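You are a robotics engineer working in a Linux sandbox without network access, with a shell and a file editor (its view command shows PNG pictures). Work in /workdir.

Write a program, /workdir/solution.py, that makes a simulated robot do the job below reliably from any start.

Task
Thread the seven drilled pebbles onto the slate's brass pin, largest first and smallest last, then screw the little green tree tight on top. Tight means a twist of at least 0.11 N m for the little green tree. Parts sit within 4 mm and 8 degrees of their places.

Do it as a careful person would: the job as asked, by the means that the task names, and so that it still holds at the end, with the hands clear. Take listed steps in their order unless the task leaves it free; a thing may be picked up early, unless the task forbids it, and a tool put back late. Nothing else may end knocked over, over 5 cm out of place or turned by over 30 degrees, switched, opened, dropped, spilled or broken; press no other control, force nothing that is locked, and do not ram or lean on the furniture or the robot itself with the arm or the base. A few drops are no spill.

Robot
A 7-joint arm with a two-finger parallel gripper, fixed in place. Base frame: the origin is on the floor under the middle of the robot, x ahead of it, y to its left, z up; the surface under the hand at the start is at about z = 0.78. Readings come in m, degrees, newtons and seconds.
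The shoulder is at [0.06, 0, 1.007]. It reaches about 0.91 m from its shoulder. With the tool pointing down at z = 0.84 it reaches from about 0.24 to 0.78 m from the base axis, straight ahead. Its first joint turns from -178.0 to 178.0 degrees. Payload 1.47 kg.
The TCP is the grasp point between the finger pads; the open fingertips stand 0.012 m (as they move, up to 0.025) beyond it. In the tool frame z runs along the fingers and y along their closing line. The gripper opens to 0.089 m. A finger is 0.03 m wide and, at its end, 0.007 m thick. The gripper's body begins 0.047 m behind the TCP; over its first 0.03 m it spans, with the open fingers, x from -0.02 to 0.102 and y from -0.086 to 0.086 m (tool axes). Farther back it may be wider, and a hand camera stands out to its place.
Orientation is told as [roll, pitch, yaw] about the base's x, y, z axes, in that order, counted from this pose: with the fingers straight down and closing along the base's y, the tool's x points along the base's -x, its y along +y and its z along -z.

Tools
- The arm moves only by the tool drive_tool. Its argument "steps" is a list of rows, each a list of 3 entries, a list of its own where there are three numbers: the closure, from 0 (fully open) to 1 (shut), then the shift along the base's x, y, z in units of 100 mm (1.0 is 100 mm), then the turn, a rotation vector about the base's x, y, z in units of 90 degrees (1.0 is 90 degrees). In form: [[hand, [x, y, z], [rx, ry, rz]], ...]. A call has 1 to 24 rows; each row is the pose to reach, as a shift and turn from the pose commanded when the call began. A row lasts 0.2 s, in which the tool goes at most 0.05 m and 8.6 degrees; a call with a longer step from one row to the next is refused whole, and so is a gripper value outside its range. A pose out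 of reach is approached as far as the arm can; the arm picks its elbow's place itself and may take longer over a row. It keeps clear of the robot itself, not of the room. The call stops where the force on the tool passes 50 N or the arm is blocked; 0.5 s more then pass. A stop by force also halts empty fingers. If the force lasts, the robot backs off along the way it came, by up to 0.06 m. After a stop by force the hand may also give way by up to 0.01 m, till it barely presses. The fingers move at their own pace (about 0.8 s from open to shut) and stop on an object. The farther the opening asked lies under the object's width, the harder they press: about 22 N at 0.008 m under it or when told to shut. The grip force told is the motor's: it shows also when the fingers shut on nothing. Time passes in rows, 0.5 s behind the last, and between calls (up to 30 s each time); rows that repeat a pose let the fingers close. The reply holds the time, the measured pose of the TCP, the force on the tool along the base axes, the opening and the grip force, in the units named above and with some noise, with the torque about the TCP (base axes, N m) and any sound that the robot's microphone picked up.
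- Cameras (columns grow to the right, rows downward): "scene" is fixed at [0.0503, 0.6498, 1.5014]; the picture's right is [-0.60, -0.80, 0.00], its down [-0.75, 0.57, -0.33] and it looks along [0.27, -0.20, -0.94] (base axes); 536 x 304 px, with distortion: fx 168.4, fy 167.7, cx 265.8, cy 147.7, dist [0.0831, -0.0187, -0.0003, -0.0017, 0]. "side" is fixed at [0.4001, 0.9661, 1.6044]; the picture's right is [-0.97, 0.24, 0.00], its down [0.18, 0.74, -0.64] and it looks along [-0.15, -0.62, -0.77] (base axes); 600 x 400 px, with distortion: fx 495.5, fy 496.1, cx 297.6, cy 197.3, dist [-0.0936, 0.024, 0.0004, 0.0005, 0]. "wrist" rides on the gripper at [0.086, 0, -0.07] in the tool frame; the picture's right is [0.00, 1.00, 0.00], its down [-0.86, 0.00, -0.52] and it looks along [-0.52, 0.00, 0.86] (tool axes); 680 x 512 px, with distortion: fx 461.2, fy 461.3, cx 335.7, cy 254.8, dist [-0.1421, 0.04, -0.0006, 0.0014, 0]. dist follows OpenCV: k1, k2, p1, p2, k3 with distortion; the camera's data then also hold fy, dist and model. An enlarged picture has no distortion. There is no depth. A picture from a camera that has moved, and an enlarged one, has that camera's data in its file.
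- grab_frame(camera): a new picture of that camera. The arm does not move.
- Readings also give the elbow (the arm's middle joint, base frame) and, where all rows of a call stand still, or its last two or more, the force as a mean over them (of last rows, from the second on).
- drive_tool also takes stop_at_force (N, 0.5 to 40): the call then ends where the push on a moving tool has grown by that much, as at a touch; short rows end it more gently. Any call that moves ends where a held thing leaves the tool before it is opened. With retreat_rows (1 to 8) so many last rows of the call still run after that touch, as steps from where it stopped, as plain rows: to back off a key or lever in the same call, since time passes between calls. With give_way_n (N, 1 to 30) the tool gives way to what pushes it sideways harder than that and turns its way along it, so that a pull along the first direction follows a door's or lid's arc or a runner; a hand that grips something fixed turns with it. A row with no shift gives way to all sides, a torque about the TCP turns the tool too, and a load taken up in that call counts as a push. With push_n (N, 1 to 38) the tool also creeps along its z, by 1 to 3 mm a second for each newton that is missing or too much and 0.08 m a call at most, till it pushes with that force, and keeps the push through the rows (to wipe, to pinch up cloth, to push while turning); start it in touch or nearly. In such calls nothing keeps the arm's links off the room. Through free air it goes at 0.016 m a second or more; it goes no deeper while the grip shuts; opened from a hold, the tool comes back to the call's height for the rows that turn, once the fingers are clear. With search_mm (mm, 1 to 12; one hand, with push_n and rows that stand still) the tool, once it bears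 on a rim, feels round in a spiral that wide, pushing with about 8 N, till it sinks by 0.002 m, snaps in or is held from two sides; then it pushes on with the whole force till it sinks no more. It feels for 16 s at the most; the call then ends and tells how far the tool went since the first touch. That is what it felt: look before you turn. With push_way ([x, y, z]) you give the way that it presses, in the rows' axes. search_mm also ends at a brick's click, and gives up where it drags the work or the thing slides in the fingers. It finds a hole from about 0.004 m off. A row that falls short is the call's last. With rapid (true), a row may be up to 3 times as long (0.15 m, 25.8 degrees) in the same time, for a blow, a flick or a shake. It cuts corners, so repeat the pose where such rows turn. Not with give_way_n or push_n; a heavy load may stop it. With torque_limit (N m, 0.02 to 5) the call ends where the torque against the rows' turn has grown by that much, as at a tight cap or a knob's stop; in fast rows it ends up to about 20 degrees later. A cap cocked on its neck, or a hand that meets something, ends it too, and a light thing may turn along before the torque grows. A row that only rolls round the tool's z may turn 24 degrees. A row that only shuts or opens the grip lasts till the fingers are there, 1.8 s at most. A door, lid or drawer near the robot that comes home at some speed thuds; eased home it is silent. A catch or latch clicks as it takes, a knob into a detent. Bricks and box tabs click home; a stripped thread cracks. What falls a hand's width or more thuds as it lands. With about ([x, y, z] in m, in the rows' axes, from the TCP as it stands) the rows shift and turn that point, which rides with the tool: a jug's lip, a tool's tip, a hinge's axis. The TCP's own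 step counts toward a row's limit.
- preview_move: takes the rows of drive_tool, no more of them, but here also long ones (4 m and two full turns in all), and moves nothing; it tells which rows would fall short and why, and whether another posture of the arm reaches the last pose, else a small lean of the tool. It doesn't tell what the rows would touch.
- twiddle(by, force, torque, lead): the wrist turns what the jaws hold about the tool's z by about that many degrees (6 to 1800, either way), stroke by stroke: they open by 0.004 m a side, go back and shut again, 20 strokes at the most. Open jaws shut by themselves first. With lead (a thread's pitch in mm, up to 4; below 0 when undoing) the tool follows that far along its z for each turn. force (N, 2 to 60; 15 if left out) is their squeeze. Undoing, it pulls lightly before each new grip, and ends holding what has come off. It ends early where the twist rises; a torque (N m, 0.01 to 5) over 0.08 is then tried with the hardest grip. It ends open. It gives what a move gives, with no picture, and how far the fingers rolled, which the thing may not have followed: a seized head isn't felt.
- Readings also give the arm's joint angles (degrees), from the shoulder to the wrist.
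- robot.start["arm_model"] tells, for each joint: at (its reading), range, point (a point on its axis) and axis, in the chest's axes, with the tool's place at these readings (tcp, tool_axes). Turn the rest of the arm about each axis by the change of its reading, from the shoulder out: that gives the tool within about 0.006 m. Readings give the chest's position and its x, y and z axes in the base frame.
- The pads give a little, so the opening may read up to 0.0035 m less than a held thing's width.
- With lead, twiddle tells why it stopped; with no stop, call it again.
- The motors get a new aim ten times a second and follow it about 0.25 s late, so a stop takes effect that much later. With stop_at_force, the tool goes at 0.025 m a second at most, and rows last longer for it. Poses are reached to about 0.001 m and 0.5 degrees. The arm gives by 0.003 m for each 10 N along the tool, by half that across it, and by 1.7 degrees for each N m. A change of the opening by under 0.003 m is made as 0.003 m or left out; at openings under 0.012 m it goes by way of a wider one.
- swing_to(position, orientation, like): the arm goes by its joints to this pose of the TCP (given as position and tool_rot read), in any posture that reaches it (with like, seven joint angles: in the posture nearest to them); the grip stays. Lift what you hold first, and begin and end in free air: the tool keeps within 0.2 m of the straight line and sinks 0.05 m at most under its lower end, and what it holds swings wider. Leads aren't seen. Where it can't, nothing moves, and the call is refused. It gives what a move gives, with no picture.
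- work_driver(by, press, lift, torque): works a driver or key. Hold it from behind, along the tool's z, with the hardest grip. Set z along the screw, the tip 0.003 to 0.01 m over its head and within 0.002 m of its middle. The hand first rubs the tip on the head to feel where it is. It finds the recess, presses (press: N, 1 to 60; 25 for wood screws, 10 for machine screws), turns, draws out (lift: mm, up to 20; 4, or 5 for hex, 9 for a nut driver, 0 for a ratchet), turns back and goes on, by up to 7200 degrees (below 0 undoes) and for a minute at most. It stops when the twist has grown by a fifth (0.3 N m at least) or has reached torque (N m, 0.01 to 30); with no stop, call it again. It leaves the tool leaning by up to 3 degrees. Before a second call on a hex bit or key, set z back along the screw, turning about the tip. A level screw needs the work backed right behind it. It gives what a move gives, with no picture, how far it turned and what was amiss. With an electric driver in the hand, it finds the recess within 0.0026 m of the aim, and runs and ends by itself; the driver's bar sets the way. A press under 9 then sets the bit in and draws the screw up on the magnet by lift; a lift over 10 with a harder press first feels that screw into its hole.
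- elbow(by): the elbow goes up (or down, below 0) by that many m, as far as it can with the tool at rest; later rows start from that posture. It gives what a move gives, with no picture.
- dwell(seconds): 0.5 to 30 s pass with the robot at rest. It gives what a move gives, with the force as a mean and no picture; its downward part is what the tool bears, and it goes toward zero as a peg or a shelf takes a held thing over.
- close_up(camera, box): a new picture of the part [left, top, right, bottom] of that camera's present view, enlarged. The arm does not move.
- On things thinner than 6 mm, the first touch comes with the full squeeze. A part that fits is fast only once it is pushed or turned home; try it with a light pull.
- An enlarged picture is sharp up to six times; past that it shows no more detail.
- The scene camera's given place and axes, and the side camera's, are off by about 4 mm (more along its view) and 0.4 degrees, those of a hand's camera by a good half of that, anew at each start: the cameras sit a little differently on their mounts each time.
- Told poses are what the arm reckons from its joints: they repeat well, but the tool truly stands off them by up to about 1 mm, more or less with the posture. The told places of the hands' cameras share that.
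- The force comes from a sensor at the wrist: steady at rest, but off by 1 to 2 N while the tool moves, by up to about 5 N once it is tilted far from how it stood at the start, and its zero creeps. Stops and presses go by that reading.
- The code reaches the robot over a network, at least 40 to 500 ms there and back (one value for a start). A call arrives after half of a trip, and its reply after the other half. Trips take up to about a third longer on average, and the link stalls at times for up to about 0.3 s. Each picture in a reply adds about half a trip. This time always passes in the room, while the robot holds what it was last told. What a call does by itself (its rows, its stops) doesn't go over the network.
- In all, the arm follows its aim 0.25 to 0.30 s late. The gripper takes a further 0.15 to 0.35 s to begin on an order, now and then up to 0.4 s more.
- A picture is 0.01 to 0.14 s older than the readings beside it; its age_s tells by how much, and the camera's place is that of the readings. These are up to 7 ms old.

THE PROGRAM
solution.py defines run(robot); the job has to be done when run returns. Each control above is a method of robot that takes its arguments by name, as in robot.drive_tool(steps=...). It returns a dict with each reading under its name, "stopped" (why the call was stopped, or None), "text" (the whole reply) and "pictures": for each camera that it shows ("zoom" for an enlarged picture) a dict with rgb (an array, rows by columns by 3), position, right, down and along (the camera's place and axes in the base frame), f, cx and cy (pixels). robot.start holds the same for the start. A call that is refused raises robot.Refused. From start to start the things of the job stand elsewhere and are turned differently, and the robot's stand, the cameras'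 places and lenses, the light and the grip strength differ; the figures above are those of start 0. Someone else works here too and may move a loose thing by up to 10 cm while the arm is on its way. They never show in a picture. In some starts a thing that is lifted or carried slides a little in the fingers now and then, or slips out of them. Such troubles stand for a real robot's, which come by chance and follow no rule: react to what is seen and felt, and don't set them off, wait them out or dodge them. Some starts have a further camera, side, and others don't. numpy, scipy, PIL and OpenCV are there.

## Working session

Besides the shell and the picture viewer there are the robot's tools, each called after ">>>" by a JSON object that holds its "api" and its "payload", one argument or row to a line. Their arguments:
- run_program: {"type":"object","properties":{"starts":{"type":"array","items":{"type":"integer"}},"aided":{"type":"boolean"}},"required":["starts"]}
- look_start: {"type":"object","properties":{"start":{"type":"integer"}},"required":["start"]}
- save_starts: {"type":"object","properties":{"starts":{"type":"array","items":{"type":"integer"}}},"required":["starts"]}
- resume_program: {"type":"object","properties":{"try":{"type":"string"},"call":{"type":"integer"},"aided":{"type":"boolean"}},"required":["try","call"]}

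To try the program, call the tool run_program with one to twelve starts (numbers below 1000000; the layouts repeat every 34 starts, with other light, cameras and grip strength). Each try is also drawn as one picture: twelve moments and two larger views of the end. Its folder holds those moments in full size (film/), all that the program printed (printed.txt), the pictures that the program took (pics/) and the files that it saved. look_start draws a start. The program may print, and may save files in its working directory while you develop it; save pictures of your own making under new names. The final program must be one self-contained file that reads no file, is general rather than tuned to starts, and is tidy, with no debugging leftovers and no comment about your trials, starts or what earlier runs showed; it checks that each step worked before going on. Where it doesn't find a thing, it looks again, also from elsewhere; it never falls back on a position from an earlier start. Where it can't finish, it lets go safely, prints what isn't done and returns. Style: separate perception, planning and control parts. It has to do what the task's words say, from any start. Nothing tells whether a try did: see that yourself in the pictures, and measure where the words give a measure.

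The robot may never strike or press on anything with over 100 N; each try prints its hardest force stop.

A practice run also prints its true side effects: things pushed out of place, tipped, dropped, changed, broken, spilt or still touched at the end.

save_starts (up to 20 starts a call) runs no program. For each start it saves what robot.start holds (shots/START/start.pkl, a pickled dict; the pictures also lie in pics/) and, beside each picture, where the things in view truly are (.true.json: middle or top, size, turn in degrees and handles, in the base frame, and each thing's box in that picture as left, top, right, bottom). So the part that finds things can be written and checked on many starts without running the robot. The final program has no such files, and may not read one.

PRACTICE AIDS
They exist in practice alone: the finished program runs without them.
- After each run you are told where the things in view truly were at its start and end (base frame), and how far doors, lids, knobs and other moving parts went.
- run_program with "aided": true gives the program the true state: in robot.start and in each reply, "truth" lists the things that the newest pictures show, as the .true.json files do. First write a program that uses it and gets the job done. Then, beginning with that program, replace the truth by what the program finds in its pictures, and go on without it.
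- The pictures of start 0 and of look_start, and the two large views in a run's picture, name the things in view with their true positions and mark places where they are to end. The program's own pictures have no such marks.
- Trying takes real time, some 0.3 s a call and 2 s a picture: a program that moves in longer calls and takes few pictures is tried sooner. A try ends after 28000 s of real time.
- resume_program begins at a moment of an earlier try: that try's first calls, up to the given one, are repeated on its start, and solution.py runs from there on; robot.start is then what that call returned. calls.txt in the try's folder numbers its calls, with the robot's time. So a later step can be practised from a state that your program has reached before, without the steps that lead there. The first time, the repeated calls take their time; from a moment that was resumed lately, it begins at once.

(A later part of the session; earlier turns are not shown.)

```bash
cd /workdir && wc -l src/* && cat dev/build.sh && cat src/head.py src/a_facts.py src/b_geometry.py
```

```text
   48 src/a_facts.py
  121 src/b_geometry.py
  439 src/c_perception.py
  237 src/d_planning.py
  163 src/e_control.py
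  470 src/f_job.py
    8 src/head.py
 1486 total
#!/bin/bash
cd /workdir
if [ "$1" = final ]; then cat src/head.py src/[a-z]_*.py | grep -v -E '^\s*dbg(_[a-z]+)?\(' > solution.py
else cat src/head.py dev/quiet.py src/[a-z]_*.py > solution.py; fi
python3 -m py_compile solution.py && wc -l solution.py
"""Threads seven drilled pebbles onto the slate's pin and screws the little tree on top."""
from dataclasses import dataclass

import cv2
import numpy as np
from scipy import ndimage
from scipy.optimize import least_squares
from scipy.spatial.transform import Rotation

# ---------------------------------------------------------------- the things of the job

BENCH_Z = 0.78
SLATE_TOP = BENCH_Z + 0.0235
SLATE_RADIUS = 0.072
PIN_TOP = BENCH_Z + 0.1545
PIN_RADIUS = 0.003
HOLE_RADIUS = 0.00375
NUT_RADIUS, NUT_LENGTH = 0.0127, 0.015
CROWN_RADIUS, CROWN_AT = 0.022, 0.0515     # the crown's middle lies that far from the nut's
TREE_LENGTH = 0.070
NUT_ENTRY = 0.0065          # the nut slides that far onto the pin before its thread takes
TREE = "tree"
TREE_SLOPE = 10.0           # a lying tree rests on its nut and its wider crown


@dataclass(frozen=True)
class Kind:
    """One of the pebbles; tint is (log red/green, log blue/green)."""
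    name: str
    length: float
    width: float
    height: float
    tint: tuple

    def radius(self, angle):
        """Distance from the hole to the outline, at an angle (degrees) from the long axis."""
        a = np.radians(angle)
        return (np.abs(2 * np.cos(a) / self.length) ** 2.3
                + np.abs(2 * np.sin(a) / self.width) ** 2.3) ** (-1 / 2.3)

    def extent(self, angle):
        """Width between two jaws that close along that angle from the long axis."""
        around = np.arange(0, 360, 3.0)
        return float(2 * (self.radius(around) * np.cos(np.radians(around - angle))).max())


KINDS = (                   # largest first
    Kind("grey", 0.085, 0.0564, 0.019, (0.05, -0.03)),
    Kind("red", 0.076, 0.0515, 0.018, (0.76, -0.33)),
    Kind("white", 0.066, 0.0465, 0.018, (0.06, -0.07)),
    Kind("green", 0.057, 0.0415, 0.017, (-0.30, -0.32)),
    Kind("black", 0.050, 0.0369, 0.017, (0.05, -0.01)),
    Kind("yellow", 0.042, 0.0319, 0.016, (0.22, -0.60)),
    Kind("blue", 0.035, 0.0273, 0.016, (-0.10, 0.30)),
)

# ---------------------------------------------------------------- geometry

UP = np.array([0.0, 0.0, 1.0])
TOOL_DOWN = np.diag([-1.0, 1.0, -1.0])
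FULL_OPENING = 0.0887


def heading(degrees):
    """Level unit vector that points to this azimuth."""
    a = np.radians(degrees)
    return np.array([np.cos(a), np.sin(a), 0.0])


def azimuth(vector):
    return float(np.degrees(np.arctan2(vector[1], vector[0])))


def wrap(degrees, period=360.0):
    return (degrees + period / 2) % period - period / 2


def at_height(point, z):
    return np.array([point[0], point[1], z])


def level_distance(a, b):
    return float(np.hypot(a[0] - b[0], a[1] - b[1]))


def tool_axes(az, lean):
    """Tool axes with the camera's side to azimuth az and the fingers leaning that way.

    The jaws' closing line stays level at every lean.
    """
    t = np.radians(lean)
    z = heading(az) * np.sin(t) - UP * np.cos(t)
    x = heading(az) * np.cos(t) + UP * np.sin(t)
    return np.stack([x, np.cross(z, x), z], axis=1)


def attitude_of(axes):
    """Azimuth and lean of tool axes, as tool_axes takes them."""
    az = azimuth([-axes[1, 1], axes[0, 1]])
    return az, float(np.degrees(np.arctan2(axes[:, 2] @ heading(az), -axes[2, 2])))


def axes_of(tool_rot):
    return Rotation.from_euler("xyz", tool_rot, degrees=True).as_matrix() @ TOOL_DOWN


def tool_rot_of(axes):
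    return Rotation.from_matrix(axes @ TOOL_DOWN).as_euler("xyz", degrees=True)


def fingertip(opening):
    """How far the fingertips stand beyond the TCP; the fingers swing on 55 mm links."""
    return np.sqrt(0.055 ** 2 - (opening / 2 - 0.009) ** 2) - 0.0299


class Kinematics:
    """The arm's joints as the robot tells them, in the base frame."""

    def __init__(self, start):
        model = start["arm_model"]
        chest, turn = np.array(start["chest position"]), np.array(start["chest axes"])
        self.at = np.array(model["at"])
        self.low, self.high = np.array(model["range"]).T
        self.points = chest + np.array(model["point"]) @ turn
        self.axes = np.array(model["axis"]) @ turn
        self.axes /= np.linalg.norm(self.axes, axis=1, keepdims=True)
        self.tcp = chest + np.array(model["tcp"]) @ turn
        self.tool = axes_of(start["tool_rot"])
        self.shoulder = self.points[0]

    def radial(self, point):
        """Azimuth of a point as seen from the shoulder."""
        return azimuth(point - self.shoulder)

    def forward(self, joints):
        """TCP, tool axes, and each joint's point and axis."""
        turns = Rotation.from_rotvec(self.axes * np.radians(joints - self.at)[:, None]).as_matrix()
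        turn, shift = np.eye(3), np.zeros(3)
        points, axes = np.empty((7, 3)), np.empty((7, 3))
        for i in range(7):
            points[i], axes[i] = turn @ self.points[i] + shift, turn @ self.axes[i]
            turn = turn @ turns[i]
            shift = points[i] - turn @ self.points[i]
        return turn @ self.tcp + shift, turn @ self.tool, points, axes

    def solve(self, tcp, axes, seed, margin=8.0):
        """Joint angles near seed for this pose, or None."""
        joints = np.array(seed, float)
        weight = np.array([1, 1, 0.35, 1, 1, 1, 1])
        for _ in range(40):
            place, tool, points, lines = self.forward(joints)
            miss = np.r_[tcp - place, 0.2 * Rotation.from_matrix(axes @ tool.T).as_rotvec()]
            if np.linalg.norm(miss) < 3e-4:
                return joints
            jacobian = np.vstack([np.cross(lines, place - points).T, 0.2 * lines.T]) * weight
            step = weight * (jacobian.T @ np.linalg.solve(jacobian @ jacobian.T + 1e-4 * np.eye(6), miss))
            step *= min(1.0, 0.4 / np.abs(step).max())
            joints = np.clip(joints + np.degrees(step), self.low + margin, self.high - margin)
        return None

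    def postures(self, tcp, az, lean):
        """Elbow-up postures for this pose, the least strained first."""
        axes = tool_axes(az, lean)
        wrist = self.radial(tcp - 0.25 * axes[:, 2])
        aside = wrap(az - wrist)
        found = []
        for roll, bend in ((0, 50), (0, -30), (70, 50), (-70, 50), (70, -50), (-70, -50)):
            joints = self.solve(tcp, axes, [wrist, 10, 0, 115, roll, bend, np.clip(-aside - roll, -160, 160)])
            if joints is not None and all(np.abs(joints - other).max() > 25 for other in found):
                found.append(joints)
        return sorted(found, key=self.strain)

    def strain(self, joints):
        """Grows toward the joints' ends, with a swung-out elbow and with a stretched arm."""
        room = np.minimum(joints - self.low, self.high - joints)
        return float((np.maximum(0, 35 - room) ** 2).sum() / 500 + (joints[2] / 60) ** 2
                     + (joints[4] / 120) ** 2 + (max(0, 55 - joints[3]) / 20) ** 2)
```

```bash
cd /workdir && cat src/c_perception.py
```

```text
# ---------------------------------------------------------------- perception

class View:
    """One picture with the camera's place and lens; shift and turn correct the told mount."""

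    def __init__(self, picture, shift=(0, 0, 0), turn=(0, 0, 0)):
        told = np.stack([picture["right"], picture["down"], picture["along"]], axis=1)
        self.picture = picture
        self.position = picture["position"] + told @ np.asarray(shift, float)
        self.axes = told @ Rotation.from_rotvec(turn).as_matrix()
        self.focal = np.array([picture["f"], picture.get("fy", picture["f"])])
        self.centre = np.array([picture["cx"], picture["cy"]])
        self.dist = np.array(picture.get("dist", np.zeros(5)), float)
        self.hidden = []            # outlines of what is left out of the picture
        self.hand = None            # TCP and tool axes as the picture was taken

    def project(self, points):
        """Pixels (column, row) of points; NaN for points far outside the lens's field."""
        local = (np.asarray(points, float) - self.position) @ self.axes
        depth = np.where(local[..., 2] > 1e-3, local[..., 2], np.nan)
        a, b = local[..., 0] / depth, local[..., 1] / depth
        r2 = np.where(a * a + b * b < 2.0, a * a + b * b, np.nan)
        k1, k2, p1, p2, k3 = self.dist
        bulge = 1 + r2 * (k1 + r2 * (k2 + r2 * k3))
        u = a * bulge + 2 * p1 * a * b + p2 * (r2 + 2 * a * a)
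        v = b * bulge + p1 * (r2 + 2 * b * b) + 2 * p2 * a * b
        return np.stack([u, v], axis=-1) * self.focal + self.centre

    def slide(self, point, z):
        """The point at height z on the line of sight through point."""
        ray = point - self.position
        return self.position + ray * (z - self.position[2]) / ray[..., 2:]

    def slant(self, point):
        """Tangent of the angle between the line of sight to point and the vertical."""
        return level_distance(point, self.position) / (self.position[2] - point[2])

    def in_hand(self, point):
        """A point in the tool frame."""
        tcp, axes = self.hand
        return axes.T @ (point - tcp)

    def hide_hand(self, opening):
        """Leaves the fingers and the palm out of the picture."""
        tcp, axes = self.hand
        inner, tip = opening / 2 - 0.002, fingertip(opening) + 0.003
        finger = [(inner, tip), (inner + 0.013, tip), (inner, -0.04), (inner + 0.032, -0.04)]
        bodies = [[(x, side * y, z) for x in (-0.018, 0.018) for y, z in finger] for side in (1, -1)]
        bodies.append([(x, y, z) for x in (-0.03, 0.03) for y in (-0.05, 0.05) for z in (-0.046, -0.06)])
        for corners in bodies:
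            pixels = self.project(tcp + np.array(corners) @ axes.T)
            pixels = pixels[np.isfinite(pixels).all(axis=1)]
            if len(pixels) > 2:
                self.hidden.append(cv2.convexHull(np.round(pixels).astype(np.int32)))

    def colours(self, points, grain=0.0):
        """Log colours at a 2-D array of points, smoothed over grain (m); NaN where unseen."""
        image = self.picture["rgb"].astype(np.float32)
        spread = grain * self.focal[0] / np.linalg.norm(points.mean(axis=(0, 1)) - self.position)
        if spread > 0.4:
            image = cv2.GaussianBlur(image, (0, 0), spread)
        image = np.log(image + 8)
        for outline in self.hidden:
            cv2.fillConvexPoly(image, outline, (np.nan,) * 3)
        pixels = np.nan_to_num(self.project(points), nan=-10).astype(np.float32)
        return cv2.remap(image, pixels[..., 0], pixels[..., 1], cv2.INTER_LINEAR,
                         borderMode=cv2.BORDER_CONSTANT, borderValue=(np.nan,) * 3)


def square_grid(centre, half, step, az=0.0):
    """Level grid of points; its columns run along az."""
    ticks = np.arange(-round(half / step), round(half / step) + 1) * step
    return centre + ticks[None, :, None] * heading(az) + ticks[:, None, None] * heading(az + 90)


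def polar_grid(centre, angles, radii):
    ways = np.array([heading(angle) for angle in angles])
    return centre + ways[:, None, :] * np.asarray(radii)[None, :, None]


def tint(colours):
    return colours[..., [0, 2]] - colours[..., 1:2]


def is_grey(colours):
    t = tint(colours)
    return (t[..., 0] > -0.12) & (t[..., 0] < 0.24) & (np.abs(t[..., 1]) < 0.2)


def is_brass(colours):
    t = tint(colours)
    return (t[..., 1] < -0.35) & (t[..., 0] > -0.05) & (t[..., 0] < -0.62 * t[..., 1])


def is_leaf(colours):
    t = tint(colours)
    return (t[..., 0] < -0.25) & (t[..., 1] < -0.2)


def is_wood(colours):
    t = tint(colours)
    return (t[..., 0] > 0.17) & (t[..., 1] > -1.6 * t[..., 0]) & (t[..., 1] < 0.03)


def ring_mean(image, inner, outer):
    """Mean of image over a ring (radii in cells) round each cell."""
    y, x = np.ogrid[-int(outer):int(outer) + 1, -int(outer):int(outer) + 1]
    ring = ((np.hypot(x, y) >= inner) & (np.hypot(x, y) <= outer)).astype(np.float32)
    return cv2.filter2D(image.astype(np.float32), -1, ring / ring.sum(), borderType=cv2.BORDER_CONSTANT)


def peaks(score, least, apart, most):
    """Cells (row, column) of the highest local maxima, the best first."""
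    score = np.nan_to_num(score, nan=-np.inf)
    cells = np.argwhere((score >= ndimage.maximum_filter(score, 2 * apart + 1)) & (score > least))
    chosen = []
    for cell in sorted(map(tuple, cells), key=lambda cell: -score[cell]):
        if all(np.hypot(cell[0] - other[0], cell[1] - other[1]) > apart for other in chosen):
            chosen.append(cell)
        if len(chosen) == most:
            break
    return chosen


@dataclass
class Pebble:
    kind: Kind
    hole: np.ndarray        # the middle of the hole's upper end
    yaw: float              # azimuth of the long axis
    score: float

    @property
    def place(self):
        return self.hole

    @property
    def floor(self):
        return self.hole[2] - self.kind.height + 0.001

    def columns(self):
        """Upright cylinders (x, y, top, radius) that cover it."""
        reach = (self.kind.length - self.kind.width) / 2 * heading(self.yaw)
        return [(*(self.hole + share * reach), self.kind.width / 2) for share in (-1, 0, 1)]


def find_pebbles(view, centre, half, floor=BENCH_Z):
    """The drilled pebbles that lie at height floor round centre, as {kind: Pebble}."""
    points = square_grid(at_height(centre, floor + 0.016), half, 0.001)
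    light = view.colours(points, 0.0005).max(axis=2)
    unseen = ndimage.maximum_filter(np.isnan(light), 9)
    light = np.nan_to_num(light)
    blurred = cv2.GaussianBlur(light, (0, 0), 1.2)
    around = np.min([np.roll(blurred, np.round(7.5 * heading(a)[:2]).astype(int), axis=(0, 1))
                     for a in range(0, 360, 30)], axis=0)
    depth = np.where(unseen, 0, around - blurred)
    darkness = np.where(depth > 0.1, ring_mean(light, 5, 8) - ring_mean(light, 0, 3), 0)
    found = {}
    for cell in peaks(darkness, 0.2, 8, 40):
        pebble = match_outline(view, points[cell], floor)
        if pebble and (pebble.kind not in found or pebble.score > found[pebble.kind].score):
            found[pebble.kind] = pebble
    return found


def match_outline(view, hole, floor):
    """The pebble whose colour and outline are seen round this hole, or None."""
    angles, radii = np.arange(0, 360, 5.0), np.arange(0.004, 0.052, 0.0005)
    middle = at_height(hole, floor + 0.009)
    points = polar_grid(middle, angles, radii)
    colours = view.colours(points, 0.0003)
    colours[np.linalg.norm(points - view.slide(hole, middle[2]), axis=2) < 0.006] = np.nan
    face = colours[:, radii < 0.0125]
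    if np.isnan(face).mean() > 0.7:
        return None
    face_tint = np.nanmedian(tint(face), axis=(0, 1))
    change = np.roll(colours, -2, axis=1) - np.roll(colours, 2, axis=1)
    edge = np.hypot(change.mean(axis=2), 2.5 * np.linalg.norm(tint(change), axis=2))
    edge[:, :2] = edge[:, -2:] = np.nan
    seen = np.isfinite(edge)
    edge = np.nan_to_num(edge ** 2 / (edge ** 2 + 0.2 ** 2))
    on_outline = 0.5 * (edge + ndimage.maximum_filter1d(edge, 5, axis=1))
    within = np.maximum.accumulate(edge, axis=1)
    away = view.slant(middle) * np.cos(np.radians(angles - azimuth(middle - view.position)))
    flank = 0.004 * away ** 2 - 0.0015 * away          # a slanting look shows the pebble's side too
    yaws, rays = np.arange(0, 180, 3.0), np.arange(len(angles))
    best = None
    for kind in KINDS:
        off_colour = min(np.linalg.norm(face_tint - fade * np.array(kind.tint)) for fade in (1, 0.8, 0.6))
        if off_colour > 0.33:
            continue
        outline = kind.radius(angles[None] - yaws[:, None]) + flank + 0.0003
        cells = np.minimum(np.round((outline - radii[0]) / 0.0005).astype(int), len(radii) - 1)
        visible = seen[rays, cells]
        fit = (on_outline[rays, cells] - 0.8 * within[rays, cells - 10]) * visible
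        scores = fit.sum(axis=1) / np.maximum(visible.sum(axis=1), 0.85 * len(angles)) - 0.3 * off_colour
        if best is None or scores.max() > best.score:
            best = Pebble(kind, at_height(hole, floor + kind.height - 0.001),
                          float(yaws[scores.argmax()]), float(scores.max()))
    return best if best and best.score > 0.1 else None


def find_slates(view, centre, half):
    """Places where the slate may stand, as (score, tip of its pin): a grey patch under a brass tip."""
    points = square_grid(at_height(centre, SLATE_TOP - 0.008), half, 0.002)
    colours = view.colours(points, 0.001)
    seen = np.isfinite(colours[..., 0])
    grey = is_grey(colours) & (colours[..., 1] < 5.4)
    within = ring_mean(grey, 12, 27) / np.maximum(ring_mean(seen, 12, 27), 0.75)
    beyond = ring_mean(grey, 36, 44) / np.maximum(ring_mean(seen, 36, 44), 0.3)
    brass = is_brass(view.colours(points + (PIN_TOP - 0.005 - points[0, 0, 2]) * UP, 0.0005))
    tips = ndimage.maximum_filter(ring_mean(brass, 0, 1), 9)
    patch = cv2.GaussianBlur(within - beyond, (0, 0), 2)
    return [(float(patch[cell] + 0.5 * tips[cell]), at_height(points[cell], PIN_TOP))
            for cell in peaks(patch, 0.45, 25, 3)]


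def rim_strength(colours, radius, angles):
    """For each cell, how much of a circle (radius in cells) round it runs along a colour edge."""
    colours = cv2.GaussianBlur(colours, (0, 0), 1.2)
    slopes = np.gradient(colours, axis=(0, 1))
    total = np.zeros(colours.shape[:2], np.float32)
    for angle in angles:
        x, y = heading(angle)[:2]
        across = np.nan_to_num(np.linalg.norm(x * slopes[1] + y * slopes[0], axis=2))
        shift = np.float32([[1, 0, -radius * x], [0, 1, -radius * y]])
        total += cv2.warpAffine((across / (across + 0.06)).astype(np.float32), shift, total.shape[::-1])
    return total / len(angles)


def find_pin(view, near, half):
    """The pin's tip, seen from above within half of near and taken at near's height, or None."""
    step = 0.0001
    points = square_grid(near - 0.001 * UP, half + PIN_RADIUS, step)
    colours = view.colours(points)
    angles = np.arange(0, 360, 10.0)
    if view.slant(near) > 0.03:                         # the shaft joins the tip's nearer side
        angles = azimuth(near - view.position) + np.linspace(-95, 95, 25)
    brass = is_brass(colours) | (colours[..., 1] > 5.5)
    score = rim_strength(colours, PIN_RADIUS / step, angles) * ring_mean(brass, 0, 0.85 * PIN_RADIUS / step)
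    cell = np.unravel_index(score.argmax(), score.shape)
    dbg('   pin score %.2f' % score[cell], points[cell], 'slant %.2f' % view.slant(near))
    return points[cell] + 0.001 * UP if score[cell] > 0.3 else None


def fit_mount(sightings):
    """The camera's true shift and turn on the hand, from (view, pin's tip) seen in several poses."""
    pixels = [view.project(tip) for view, tip in sightings]
    first = sightings[0][1]

    def misfit(x):
        errors = []
        for (view, tip), pixel in zip(sightings, pixels):
            seen = View(view.picture, x[:3], x[3:6]).project(first + x[6:]) - pixel
            errors.append(seen / view.focal * np.linalg.norm(tip - view.position) / 0.00025)
        return np.r_[np.concatenate(errors), x[:3] / 0.003, x[3:6] / 0.004, x[8] / 0.001]

    fit = least_squares(misfit, np.zeros(9), loss="soft_l1", x_scale=0.001)
    dbg('   mount', fit.x * 1000, 'res', fit.fun[:-7] * 0.25)
    return fit.x[:3], fit.x[3:6], first + fit.x[6:]


@dataclass
class Tree:
    nut: np.ndarray         # the middle of the nut
    yaw: float              # azimuth from the nut to the crown
    score: float

    @property
    def place(self):
        return self.along(CROWN_AT / 2)

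    @property
    def floor(self):
        return self.nut[2] - NUT_RADIUS - 0.001

    def columns(self):
        """Upright cylinders (x, y, top, radius) that cover it."""
        return [(*(self.along(distance) + radius * UP), radius) for distance, radius
                in ((0, NUT_RADIUS), (CROWN_AT / 2, 0.006), (CROWN_AT, CROWN_RADIUS))]

    def along(self, distance):
        """The point on the tree's axis that far from the nut's middle."""
        slope = np.radians(TREE_SLOPE)
        return self.nut + distance * (np.cos(slope) * heading(self.yaw) + np.sin(slope) * UP)


def find_tree(view, centre, half, floor=BENCH_Z):
    """The lying tree: a brass nut with a speckled green crown at its right distance, or None."""
    points = square_grid(at_height(centre, floor + 0.016), half, 0.001)
    colours = view.colours(points, 0.0004)
    leaves = view.colours(points + 0.010 * UP, 0.0004)
    light = np.nan_to_num(leaves[..., 1], nan=4.5)
    rough = ring_mean(np.abs(light - cv2.GaussianBlur(light, (0, 0), 2)) > 0.09, 0, 4)
    crown = is_leaf(leaves) & (rough > 0.25)
    brass = is_brass(colours)
    nuts = ring_mean(brass, 0, 8) - ring_mean(brass, 15, 20)
    best = None
    for cell in peaks(nuts, 0.3, 15, 12):
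        offsets = points[crown] - points[cell]
        distance = np.hypot(offsets[:, 0], offsets[:, 1])
        near = offsets[(distance > 0.035) & (distance < 0.072)]
        if len(near) < 100:
            continue
        middle = np.median(near, axis=0)
        bunched = (np.linalg.norm(near - middle, axis=1) < 0.026).sum()
        score = float(nuts[cell] * min(1.0, bunched / 300))
        if score > 0.25 and (best is None or score > best.score):
            best = Tree(at_height(points[cell], floor + NUT_RADIUS + 0.001), azimuth(middle), score)
    return best and centre_tree(view, best)


def centre_tree(view, tree):
    """The tree, placed by the outline of its nut's free end and the middle of its crown."""
    points = square_grid(tree.nut, 0.028, 0.0004)
    brass = ndimage.binary_opening(is_brass(view.colours(points, 0.0002)), np.ones((4, 4)))
    blobs, count = ndimage.label(ndimage.binary_closing(brass, np.ones((6, 6))))
    crown = square_grid(tree.along(CROWN_AT), 0.032, 0.0004)
    leaves = crown[is_leaf(view.colours(crown, 0.0002))]
    if not count or len(leaves) < 200:
        return tree
    nut = points[blobs == 1 + np.bincount(blobs.ravel())[1:].argmax()]
    around = np.radians(np.arange(0, 360, 10))[:, None]
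    for _ in range(2):
        way, side = heading(tree.yaw), heading(tree.yaw + 90)
        rim = np.cos(around) * side + np.sin(around) * np.cross(tree.along(1) - tree.nut, side)
        rim = view.slide(tree.along(-NUT_LENGTH / 2) + NUT_RADIUS * rim, tree.nut[2])
        along = np.percentile(nut @ way, 0.5) - (rim @ way).min()
        across = np.percentile((nut - tree.nut) @ side, (1, 99)).mean()
        skew = np.percentile((leaves - tree.nut) @ side, (0.5, 99.5)).mean() - across
        tree = Tree(tree.nut + along * way + across * side, tree.yaw + float(np.degrees(skew / CROWN_AT)), tree.score)
    return tree


def find_hole(view, near):
    """The middle of the held pebble's hole, seen from straight above, or None."""
    step = 0.00015
    points = square_grid(near, 0.022, step)
    colours = view.colours(points)
    score = rim_strength(colours, HOLE_RADIUS / step, np.arange(0, 360, 10.0))
    cell = np.unravel_index(score.argmax(), score.shape)
    dbg('   hole score %.2f' % score[cell], (points[cell] - near) * 1000)
    return points[cell] if score[cell] > 0.25 else None


def find_held_nut(view, near, az):
    """The middle of the held nut's lower end, taken at near's height, by the rear part of its rim; or None."""
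    step = 0.0002
    points = square_grid(near, 0.009 + NUT_RADIUS, step, az)
    middle = len(points) // 2
    score = rim_strength(view.colours(points), NUT_RADIUS / step, np.linspace(135, 225, 31))[middle]
    found = peaks(score[None], 0.85 * score.max(), 5, 3)
    dbg('   nut', [(round(float(score[c]), 2), round((c - middle) * step * 1000, 1)) for _, c in peaks(score[None], 0.3, 5, 4)])
    return points[middle, min(found)[1]] if score.max() > 0.4 else None


def shows_crown(view, middle):
    """Whether the tree's crown stands round middle, seen from above."""
    points = square_grid(middle, 0.04, 0.001)
    leaves = points[is_leaf(view.colours(points, 0.0004))]
    dbg('   crown', len(leaves), (np.median(leaves, axis=0) - middle) * 1000 if len(leaves) else '')
    return len(leaves) > 300 and level_distance(np.median(leaves, axis=0), middle) < 0.012


class Ground:
    """A map of the bench from many views: where there is wood, and how near the clutter is."""
    STEP, HALF = 0.005, 1.1

    def __init__(self, shoulder):
        self.points = square_grid(at_height(shoulder, BENCH_Z), self.HALF, self.STEP)
        self.seen = np.zeros(self.points.shape[:2], int)
        self.wood = np.zeros_like(self.seen)
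        self.room = np.ones(self.seen.shape)
        self.beyond_stand = np.linalg.norm(self.points[..., :2] - shoulder[:2], axis=2) > 0.56

    def add(self, view):
        colours = view.colours(self.points, 0.002)
        self.seen += np.isfinite(colours[..., 0])
        self.wood += is_wood(colours)

    def mark_clutter(self, columns):
        """Clutter is every sizeable patch that isn't wood, apart from the known things' columns."""
        patches = (2 * self.wood < self.seen) & self.beyond_stand
        for x, y, _, radius in columns:
            patches &= np.hypot(self.points[..., 0] - x, self.points[..., 1] - y) > radius + 0.014
        patches = ndimage.binary_opening(patches, np.ones((5, 5)))
        if patches.any():
            self.room = ndimage.distance_transform_edt(~patches) * self.STEP

    def room_at(self, points):
        """Level distance from each point to the nearest clutter."""
        cells = np.round((np.atleast_2d(points)[:, :2] - self.points[0, 0, :2]) / self.STEP).astype(int)
        cells = np.clip(cells, 0, len(self.room) - 1)
        return self.room[cells[:, 1], cells[:, 0]]


class Scene:
    """What is known of the job's things."""

    def __init__(self, shoulder):
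        self.ground = Ground(shoulder)
        self.loose = {}             # name: Pebble or Tree, for what lies about
        self.last_seen = {}         # name: place, kept when a thing is lost
        self.stacked = []           # the kinds on the pin, from the bottom up
        self.tree_on_pin = False
        self.pin = np.array([np.nan, np.nan, PIN_TOP])      # its tip
        self.pin_lost = False
        self.bench_places = []      # where things have lain, so there is bench

    def wanted(self):
        """Names of the things that are not on the pin yet."""
        return [kind.name for kind in KINDS if kind not in self.stacked] + ([] if self.tree_on_pin else [TREE])

    def find(self, view, centre, half, floor=BENCH_Z):
        """The wanted things that this view shows, by name."""
        found = {kind.name: pebble for kind, pebble in find_pebbles(view, centre, half, floor).items()}
        found[TREE] = find_tree(view, centre, half, floor)
        return {name: found[name] for name in self.wanted() if found.get(name)}

    def keep(self, name, thing):
        self.loose[name], self.last_seen[name] = thing, thing.place

    def level(self):
        """Height of the stack's top."""
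        return SLATE_TOP + sum(kind.height for kind in self.stacked)

    def top(self):
        """Height of the tallest of the job's things."""
        return self.pin[2] + (TREE_LENGTH if self.tree_on_pin else 0)

    def cairn_columns(self):
        x, y, _ = self.pin
        tops = SLATE_TOP + np.cumsum([kind.height for kind in self.stacked])
        return ([(x, y, SLATE_TOP - 0.003, SLATE_RADIUS - 0.006), (x, y, self.pin[2], PIN_RADIUS + 0.004)]
                + [(x, y, top, kind.length / 2) for top, kind in zip(tops, self.stacked)])

    def loose_columns(self, but=None):
        return [column for name, thing in self.loose.items() if name != but for column in thing.columns()]
```

```bash
cd /workdir && cat src/d_planning.py src/e_control.py
```

```text
# ---------------------------------------------------------------- planning

THREAD_LEAN = 49.0      # the camera looks down the held pebble's hole; the pin passes between it and the palm
JAW_ROOM = 0.016        # the jaws come down that much wider than the thing
HEADROOM = 0.028        # the hand travels that high over the tallest of the job's things


@dataclass
class Pose:
    tcp: np.ndarray
    az: float
    lean: float

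    @property
    def axes(self):
        return tool_axes(self.az, self.lean)

    def at(self, z):
        return Pose(at_height(self.tcp, z), self.az, self.lean)


def pose_with(offset, point, az, lean):
    """The pose that brings a point of the hand (offset, in the tool frame) to point."""
    return Pose(point - tool_axes(az, lean) @ offset, az, lean)


@dataclass
class Grasp:
    pose: Pose
    width: float
    fits_pin: bool          # False where the thing can only be taken to a handier place
    joints: np.ndarray = None   # the posture at travelling height

    @property
    def opening(self):
        return min(FULL_OPENING, self.width + JAW_ROOM)

    def resembles(self, other):
        return (self.pose.lean == other.pose.lean and abs(wrap(self.pose.az - other.pose.az)) < 25
                and level_distance(self.pose.tcp, other.pose.tcp) < 0.02)


def hand_spheres(opening):
    """Spheres (x, y, z, radius in the tool frame) that cover the hand."""
    half, tip = opening / 2, fingertip(opening)
    one_side = [(x, half + 0.004, tip - back, 0.005) for x in (-0.011, 0, 0.011) for back in (0.004, 0.016, 0.028)]
    one_side += [(0, half + 0.010, tip - 0.038, 0.015), (0, half + 0.026, -0.05, 0.017),
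                 (0, half / 2 + 0.035, -0.075, 0.02), (0.004, 0.02, -0.072, 0.028),
                 (-0.044, 0.012, -0.094, 0.016), (-0.044, 0.012, -0.112, 0.016)]
    middle = [(0, 0, -0.11, 0.04), (0, 0, -0.15, 0.042), (0, 0, -0.195, 0.046), (0, 0, -0.245, 0.056),
              (0.055, 0, -0.10, 0.016), (0.094, 0, -0.083, 0.025)]
    return np.array(middle + [(x, side * y, z, r) for x, y, z, r in one_side for side in (1, -1)])


def lowest(tcp, axes, spheres):
    return float((tcp[2] + spheres[:, :3] @ axes[2] - spheres[:, 3]).min())


def pebble_grasp(pebble, az, lean):
    """The pads' lower corners just clear the floor, and the pads hold the pebble's girth at its middle."""
    width = pebble.kind.extent(az + 90 - pebble.yaw)
    slope, girth = np.radians(max(abs(lean), 0.1)), pebble.kind.height / 2 - 0.001
    behind = girth * np.tan(slope)
    ahead = min(girth / np.tan(slope), 0.03 / np.cos(slope) - behind)
    side = 1 if lean >= 0 else -1
    corner = at_height(pebble.hole, pebble.floor + 0.0015) - side * (ahead - behind) / 2 * heading(az)
    pose = pose_with(np.array([-0.015 * side, 0, fingertip(width) - 0.0005]), corner, az, lean)
    return Grasp(pose, width, lean == THREAD_LEAN)


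def pebble_grasps(pebble):
    """Ways to take a pebble, each with a cost."""
    for lean, cost in ((THREAD_LEAN, 0), (25, 5), (0, 5), (-20, 5.5)):
        for turn in (0, 180) + ((90, 270) if pebble.kind.length < 0.08 else ()):
            for skew in (0,) if turn % 180 else (0, -8, 8):
                yield cost + 1.5 * bool(turn % 180) + 0.6 * bool(skew), pebble_grasp(pebble, pebble.yaw + turn + skew, lean)


def tree_grasp(tree, az, lean, fits_pin):
    """The fingertips just clear the floor; for the pin, the nut's free end lies at the pads' edge."""
    x, slope = -0.0085 if fits_pin else 0.0, np.radians(lean)
    deepest = 0.015 * abs(np.sin(slope)) + fingertip(2 * NUT_RADIUS) * np.cos(slope)
    under_tcp = tree.floor + 0.0008 + deepest - tree.nut[2]
    nut = np.array([x, 0, (x * np.sin(slope) + under_tcp) / np.cos(slope)])
    return Grasp(pose_with(nut, tree.nut, az, lean), 2 * NUT_RADIUS, fits_pin)


def tree_grasps(tree):
    """Ways to take the tree by its nut, each with a cost; only with the crown ahead can it be turned upright."""
    for lean, cost in ((-10, 0), (-20, 0.7), (0, 1.0)):
        yield cost, tree_grasp(tree, tree.yaw, lean, True)
    for turn, lean in ((0, 15), (180, -15), (180, 10), (180, 35)):
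        yield 5, tree_grasp(tree, tree.yaw + turn, lean, False)


class Planner:
    """Chooses grasps, postures and ways for the scene as it is known."""

    def __init__(self, kinematics, scene):
        self.kinematics, self.scene = kinematics, scene
        self.failed = []            # grasps that didn't work

    def travel_height(self, pose):
        """Height of the TCP at which the hand, so turned, passes over all of the job's things."""
        return self.scene.top() + HEADROOM - lowest(np.zeros(3), pose.axes, hand_spheres(0.03))

    def crowding(self, pose, opening, columns):
        """Cost of the hand's nearness to things and clutter when it comes down to pose; infinite if it hits."""
        spheres = hand_spheres(opening)
        centres, radii = pose.tcp + spheres[:, :3] @ pose.axes.T, spheres[:, 3]
        gap = 1.0
        for x, y, top, radius in columns:
            aside = np.maximum(0, np.hypot(centres[:, 0] - x, centres[:, 1] - y) - radius)
            gap = min(gap, (np.hypot(aside, np.maximum(0, centres[:, 2] - top)) - radii).min())
        low = centres[:, 2] - radii < BENCH_Z + 0.145
        room = (self.scene.ground.room_at(centres) - radii)[low].min(initial=1.0)
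        if gap < 0:
            return np.inf
        return 3 * max(0, 1 - gap / 0.012) ** 2 + 4 * max(0, 1 - room / 0.065) ** 2

    def reach_down(self, pose, joints):
        """(cost, posture at travelling height) of the best way to go straight down to pose and up again."""
        best = (np.inf, None)
        heights = np.linspace(pose.tcp[2], max(pose.tcp[2], self.travel_height(pose)), 4)[1:]
        for posture in self.kinematics.postures(pose.tcp, pose.az, pose.lean)[:3]:
            strain = self.kinematics.strain(posture)
            for z in heights:
                posture = self.kinematics.solve(at_height(pose.tcp, z), pose.axes, posture)
                if posture is None:
                    break
                strain = max(strain, self.kinematics.strain(posture))
            else:
                cost = strain + np.abs(posture - joints).sum() / 600
                best = min(best, (cost, posture), key=lambda option: option[0])
        return best

    def cheapest(self, options, joints):
        """Of (cost, pose, result) options, the result that costs least with the arm's strain, and its posture."""
        best = (np.inf, None, None)
        for cost, pose, result in sorted(options, key=lambda option: option[0]):
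            if cost >= best[0]:
                break
            strain, posture = self.reach_down(pose, joints)
            if cost + strain < best[0]:
                best = (cost + strain, result, posture)
        dbg('   cheapest %.2f' % best[0])
        return best[1:]

    def grasp(self, name, joints):
        """The best way to take a loose thing, or None."""
        thing = self.scene.loose[name]
        columns = self.scene.cairn_columns() + self.scene.loose_columns(but=name)
        options = [(cost + self.crowding(grasp.pose, grasp.opening, columns) + 2.5 * sum(map(grasp.resembles, self.failed)),
                    grasp.pose, grasp)
                   for cost, grasp in (tree_grasps(thing) if name == TREE else pebble_grasps(thing))]
        grasp, posture = self.cheapest(options, joints)
        return grasp and Grasp(grasp.pose, grasp.width, grasp.fits_pin, posture)

    def over_pin(self, offset, lean, z, opening, joints):
        """Pose and posture for lowering the hand's point offset down the pin to height z.

        The hand stays turned aside from the arm, whose wrist would otherwise stand straight.
        """
        pin = self.scene.pin
        poses = [pose_with(offset, at_height(pin, z), self.kinematics.radial(pin) + side * aside, lean)
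                 for side in (1, -1) for aside in (35, 50, 65)]
        columns = self.scene.loose_columns()
        return self.cheapest([(self.crowding(pose, opening, columns), pose, pose) for pose in poses], joints)

    def sighting(self, pose, mount, past):
        """Pose, shifted so that the camera sees the pin's tip right behind the point past (tool frame)."""
        eye, ray = pose.tcp + pose.axes @ mount, pose.axes @ (past - mount)
        seen = eye + ray * (self.scene.pin[2] - eye[2]) / ray[2]
        return Pose(pose.tcp + self.scene.pin - seen, pose.az, pose.lean)

    def set_down(self, grasp, joints):
        """Pose and posture that put the held thing on a free place, from which it is easily taken again."""
        places = self.scene.bench_places
        columns = np.array(self.scene.cairn_columns() + self.scene.loose_columns())
        options = []
        for spot in ((a + b) / 2 for i, a in enumerate(places) for b in places[:i + 1]):
            room = min((np.hypot(*(columns[:, :2] - spot[:2]).T) - columns[:, 3]).min(),
                       self.scene.ground.room_at(spot)[0])
            awkward = (abs(level_distance(spot, self.kinematics.shoulder) - 0.52) / 0.12) ** 2
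            for aside in (-40, 40) if room > 0.05 else ():
                pose = Pose(at_height(spot, grasp.pose.tcp[2]), self.kinematics.radial(spot) + aside, grasp.pose.lean)
                again = Pose(at_height(spot, BENCH_Z + 0.027), pose.az, THREAD_LEAN)
                cost = sum(self.crowding(each, grasp.opening, columns) for each in (pose, again))
                options.append((cost + awkward + 30 * max(0, 0.1 - room), pose, pose))
        return self.cheapest(options, joints)

    def strokes(self, z, sweep):
        """First pose and posture for strokes that turn the crown, at height z, clockwise by sweep."""
        middle = at_height(self.scene.pin, z)
        radial = self.kinematics.radial(middle)
        best = (np.inf, None, None)
        for lean in (0, 12, 24):
            for posture in self.kinematics.postures(middle, radial, lean)[:1]:
                ends = [self.kinematics.solve(middle, tool_axes(radial + side * sweep / 2, lean), posture)
                        for side in (1, -1)]
                pose = Pose(middle, radial + sweep / 2, lean)
                over = pose.at(self.travel_height(pose))
                ends.append(None if ends[0] is None else self.kinematics.solve(over.tcp, over.axes, ends[0]))
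                if all(end is not None for end in ends):
                    cost = max(map(self.kinematics.strain, ends)) + lean / 24
                    best = min(best, (cost, pose, ends[2]), key=lambda option: option[0])
        return best[1:]

    def route(self, start, goal, spheres, floor, stray, depth=3):
        """Postures to swing through, so that the hand stays over floor and within stray of the straight way."""
        poses = [self.kinematics.forward(start + share * (goal - start))[:2] for share in np.linspace(0, 1, 11)]
        places = np.array([tcp for tcp, _ in poses])
        lows = [lowest(tcp, axes, spheres) for tcp, axes in poses]
        off_line = np.linalg.norm(places - np.linspace(places[0], places[-1], 11), axis=1).max()
        clear = min(lows) > min(floor, lows[0] - 0.003, lows[-1] - 0.003)
        sinks = min(places[0, 2], places[-1, 2]) - places[:, 2].min()
        if clear and off_line < stray and sinks < 0.035:
            return [goal]
        if depth == 0:
            return [goal] if clear else None
        halfway, axes = (places[0] + places[-1]) / 2, poses[5][1]
        for rise in (0.02, 0.08):
            point = halfway + max(0, floor + rise - lowest(halfway, axes, spheres)) * UP
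            middle = self.kinematics.solve(point, axes, (start + goal) / 2)
            first = middle is not None and self.route(start, middle, spheres, floor, stray, depth - 1)
            second = first and self.route(middle, goal, spheres, floor, stray, depth - 1)
            if second:
                return first + second
        return None

    def hub(self, point):
        """A high, easy posture on this point's side of the robot."""
        radial = self.kinematics.radial(point)
        tcp = at_height(self.kinematics.shoulder, 1.08) + 0.48 * heading(radial)
        return self.kinematics.postures(tcp, radial, 15)[0]


# ---------------------------------------------------------------- control

class Trouble(Exception):
    """A step didn't work; the job goes on from a fresh look."""


class Arm:
    """Moves the hand, and keeps the pose last commanded, from which drive_tool counts its rows."""

    def __init__(self, robot):
        self.robot = robot
        self.reading = robot.start
        self.closure = 0.0
        self.held = None            # the grasp, while there is a thing between the jaws
        self.tcp, self.axes = self.measured()

    def measured(self):
        return np.array(self.reading["position"]), axes_of(self.reading["tool_rot"])

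    def point(self, offset):
        """Where a point of the hand (tool frame) is."""
        tcp, axes = self.measured()
        return tcp + axes @ offset

    def offset(self, point):
        """A point in the tool frame."""
        tcp, axes = self.measured()
        return axes.T @ (point - tcp)

    @property
    def pose(self):
        return Pose(self.tcp, *attitude_of(self.axes))

    @property
    def joints(self):
        return np.array(self.reading["joint angles"])

    @property
    def opening(self):
        return self.reading["opening"]

    @property
    def force(self):
        return np.array(self.reading.get("mean force", self.reading["wrist_force"]))

    def check_hold(self):
        if self.held and self.opening < self.held.width - 0.012:
            self.held = None
            raise Trouble("it slipped out of the fingers")

    def drive(self, poses, **options):
        """Drives through (tcp, axes) poses; False if the robot stopped on the way."""
        for first in range(0, len(poses), 24):
            part = poses[first:first + 24]
            rows = [[self.closure, ((tcp - self.tcp) * 10).tolist(),
                     (Rotation.from_matrix(axes @ self.axes.T).as_rotvec(degrees=True) / 90).tolist()]
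                    for tcp, axes in part]
            self.reading = self.robot.drive_tool(steps=rows, **options)
            dbg_move('drive', self.reading, options)
            short = bool(self.reading["stopped"]) or "out of reach" in self.reading["text"]
            self.tcp, self.axes = self.stopping_place([(self.tcp, self.axes)] + part) if short else part[-1]
            self.check_hold()
            if short:
                return False
        return True

    def stopping_place(self, poses):
        """The commanded pose after a stop: on the rows' line, as far along as the hand got."""
        tcp, axes = self.measured()
        between = [(a + share * (b - a), Rotation.from_matrix(p + share * (q - p)).as_matrix())
                   for (a, p), (b, q) in zip(poses, poses[1:]) for share in np.linspace(0, 1, 21)]
        misses = [np.linalg.norm(a - tcp) + 0.05 * np.linalg.norm(p - axes) for a, p in between]
        return between[np.argmin(misses)] if min(misses) < 0.004 else (tcp, axes)

    def move(self, goal, step=0.04, turn=7.5, rest=1, **options):
        """Goes straight to a pose, or to a place of the TCP; False if the robot stopped on the way."""
        tcp, axes = (goal.tcp, goal.axes) if isinstance(goal, Pose) else (goal, self.axes)
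        rotation = Rotation.from_matrix(axes @ self.axes.T).as_rotvec()
        rows = int(np.ceil(max(1, np.linalg.norm(tcp - self.tcp) / step, np.degrees(np.linalg.norm(rotation)) / turn)))
        poses = [(self.tcp + share * (tcp - self.tcp), Rotation.from_rotvec(share * rotation).as_matrix() @ self.axes)
                 for share in np.arange(1, rows + 1) / rows]
        return self.drive(poses + poses[-1:] * rest, **options)

    def go(self, goal, **options):
        """Like move, where a stop on the way is a trouble."""
        if not self.move(goal, **options):
            raise Trouble("the hand was stopped on its way")

    def bring(self, offset, point, **options):
        """Shifts the hand so that a point of it (tool frame) comes to point."""
        self.go(point - self.axes @ offset, **options)

    def set_jaws(self, opening):
        """Sets the opening that the next rows ask for."""
        self.closure = float(np.clip(1 - opening / FULL_OPENING, 0, 1))

    def jaws(self, opening):
        self.set_jaws(opening)
        self.drive([(self.tcp, self.axes)] * 3)

    def feel(self):
        """The force at rest."""
        self.drive([(self.tcp, self.axes)] * 4)
        return self.force

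    def twist(self, count):
        """The torque about the vertical at rest, as the mean of the last reading and further ones."""
        readings = [self.reading["moment"][2]]
        while len(readings) < count:
            self.drive([(self.tcp, self.axes)])
            readings.append(self.reading["moment"][2])
        return float(np.mean(readings))

    def swing(self, tcp, axes, joints):
        self.reading = self.robot.swing_to(position=tcp.tolist(), orientation=tool_rot_of(axes).tolist(),
                                           like=joints.tolist())
        dbg_move('swing', self.reading, np.round(joints))
        self.tcp, self.axes = self.measured() if self.reading["stopped"] else (tcp, axes)
        self.check_hold()
        if self.reading["stopped"]:
            raise Trouble("the arm was stopped in a swing")


class Camera:
    """The wrist camera, with the correction of its mount."""

    def __init__(self, robot, arm):
        self.robot, self.arm = robot, arm
        self.lens = robot.start["pictures"]["wrist"]
        self.correction = (np.zeros(3), np.zeros(3))
        self.mount_axes = arm.measured()[1].T @ View(self.lens).axes
        self.told_mounts = [arm.offset(self.lens["position"])]

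    @property
    def mount(self):
        """The camera's told place in the tool frame; the arm creeps between a reading and a picture, hence the mean."""
        return np.mean(self.told_mounts, axis=0)

    def view(self, reply, name):
        picture, axes = reply["pictures"][name], self.arm.measured()[1]
        self.told_mounts.append(self.arm.offset(picture["position"]))
        view = View(picture, *self.correction)
        view.hand = (picture["position"] - axes @ self.mount, axes)
        view.hide_hand(self.arm.opening)
        dbg_view(view, dict(self.arm.reading, truth=reply.get('truth')), (view.hand[0] - self.arm.tcp) * 1000)
        return view

    def whole(self):
        return self.view(self.robot.grab_frame(camera="wrist"), "wrist")

    def close_up(self, point, radius):
        """An enlarged view of what lies within radius of point."""
        right, down, along = (self.arm.measured()[1] @ self.mount_axes).T
        told = dict(self.lens, position=self.arm.point(self.mount), right=right, down=down, along=along)
        guess = View(told, *self.correction)
        rows, columns = self.lens["rgb"].shape[:2]
        high = np.clip(guess.focal[0] * radius / ((point - guess.position) @ along), rows / 12, rows / 2)
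        half = np.array([high * columns / rows, high])
        middle = np.clip(np.nan_to_num(guess.project(point)), half, np.array([columns, rows]) - half)
        box = [int(edge) for edge in (*(middle - half), *(middle + half))]
        return self.view(self.robot.close_up(camera="wrist", box=box), "zoom")
```

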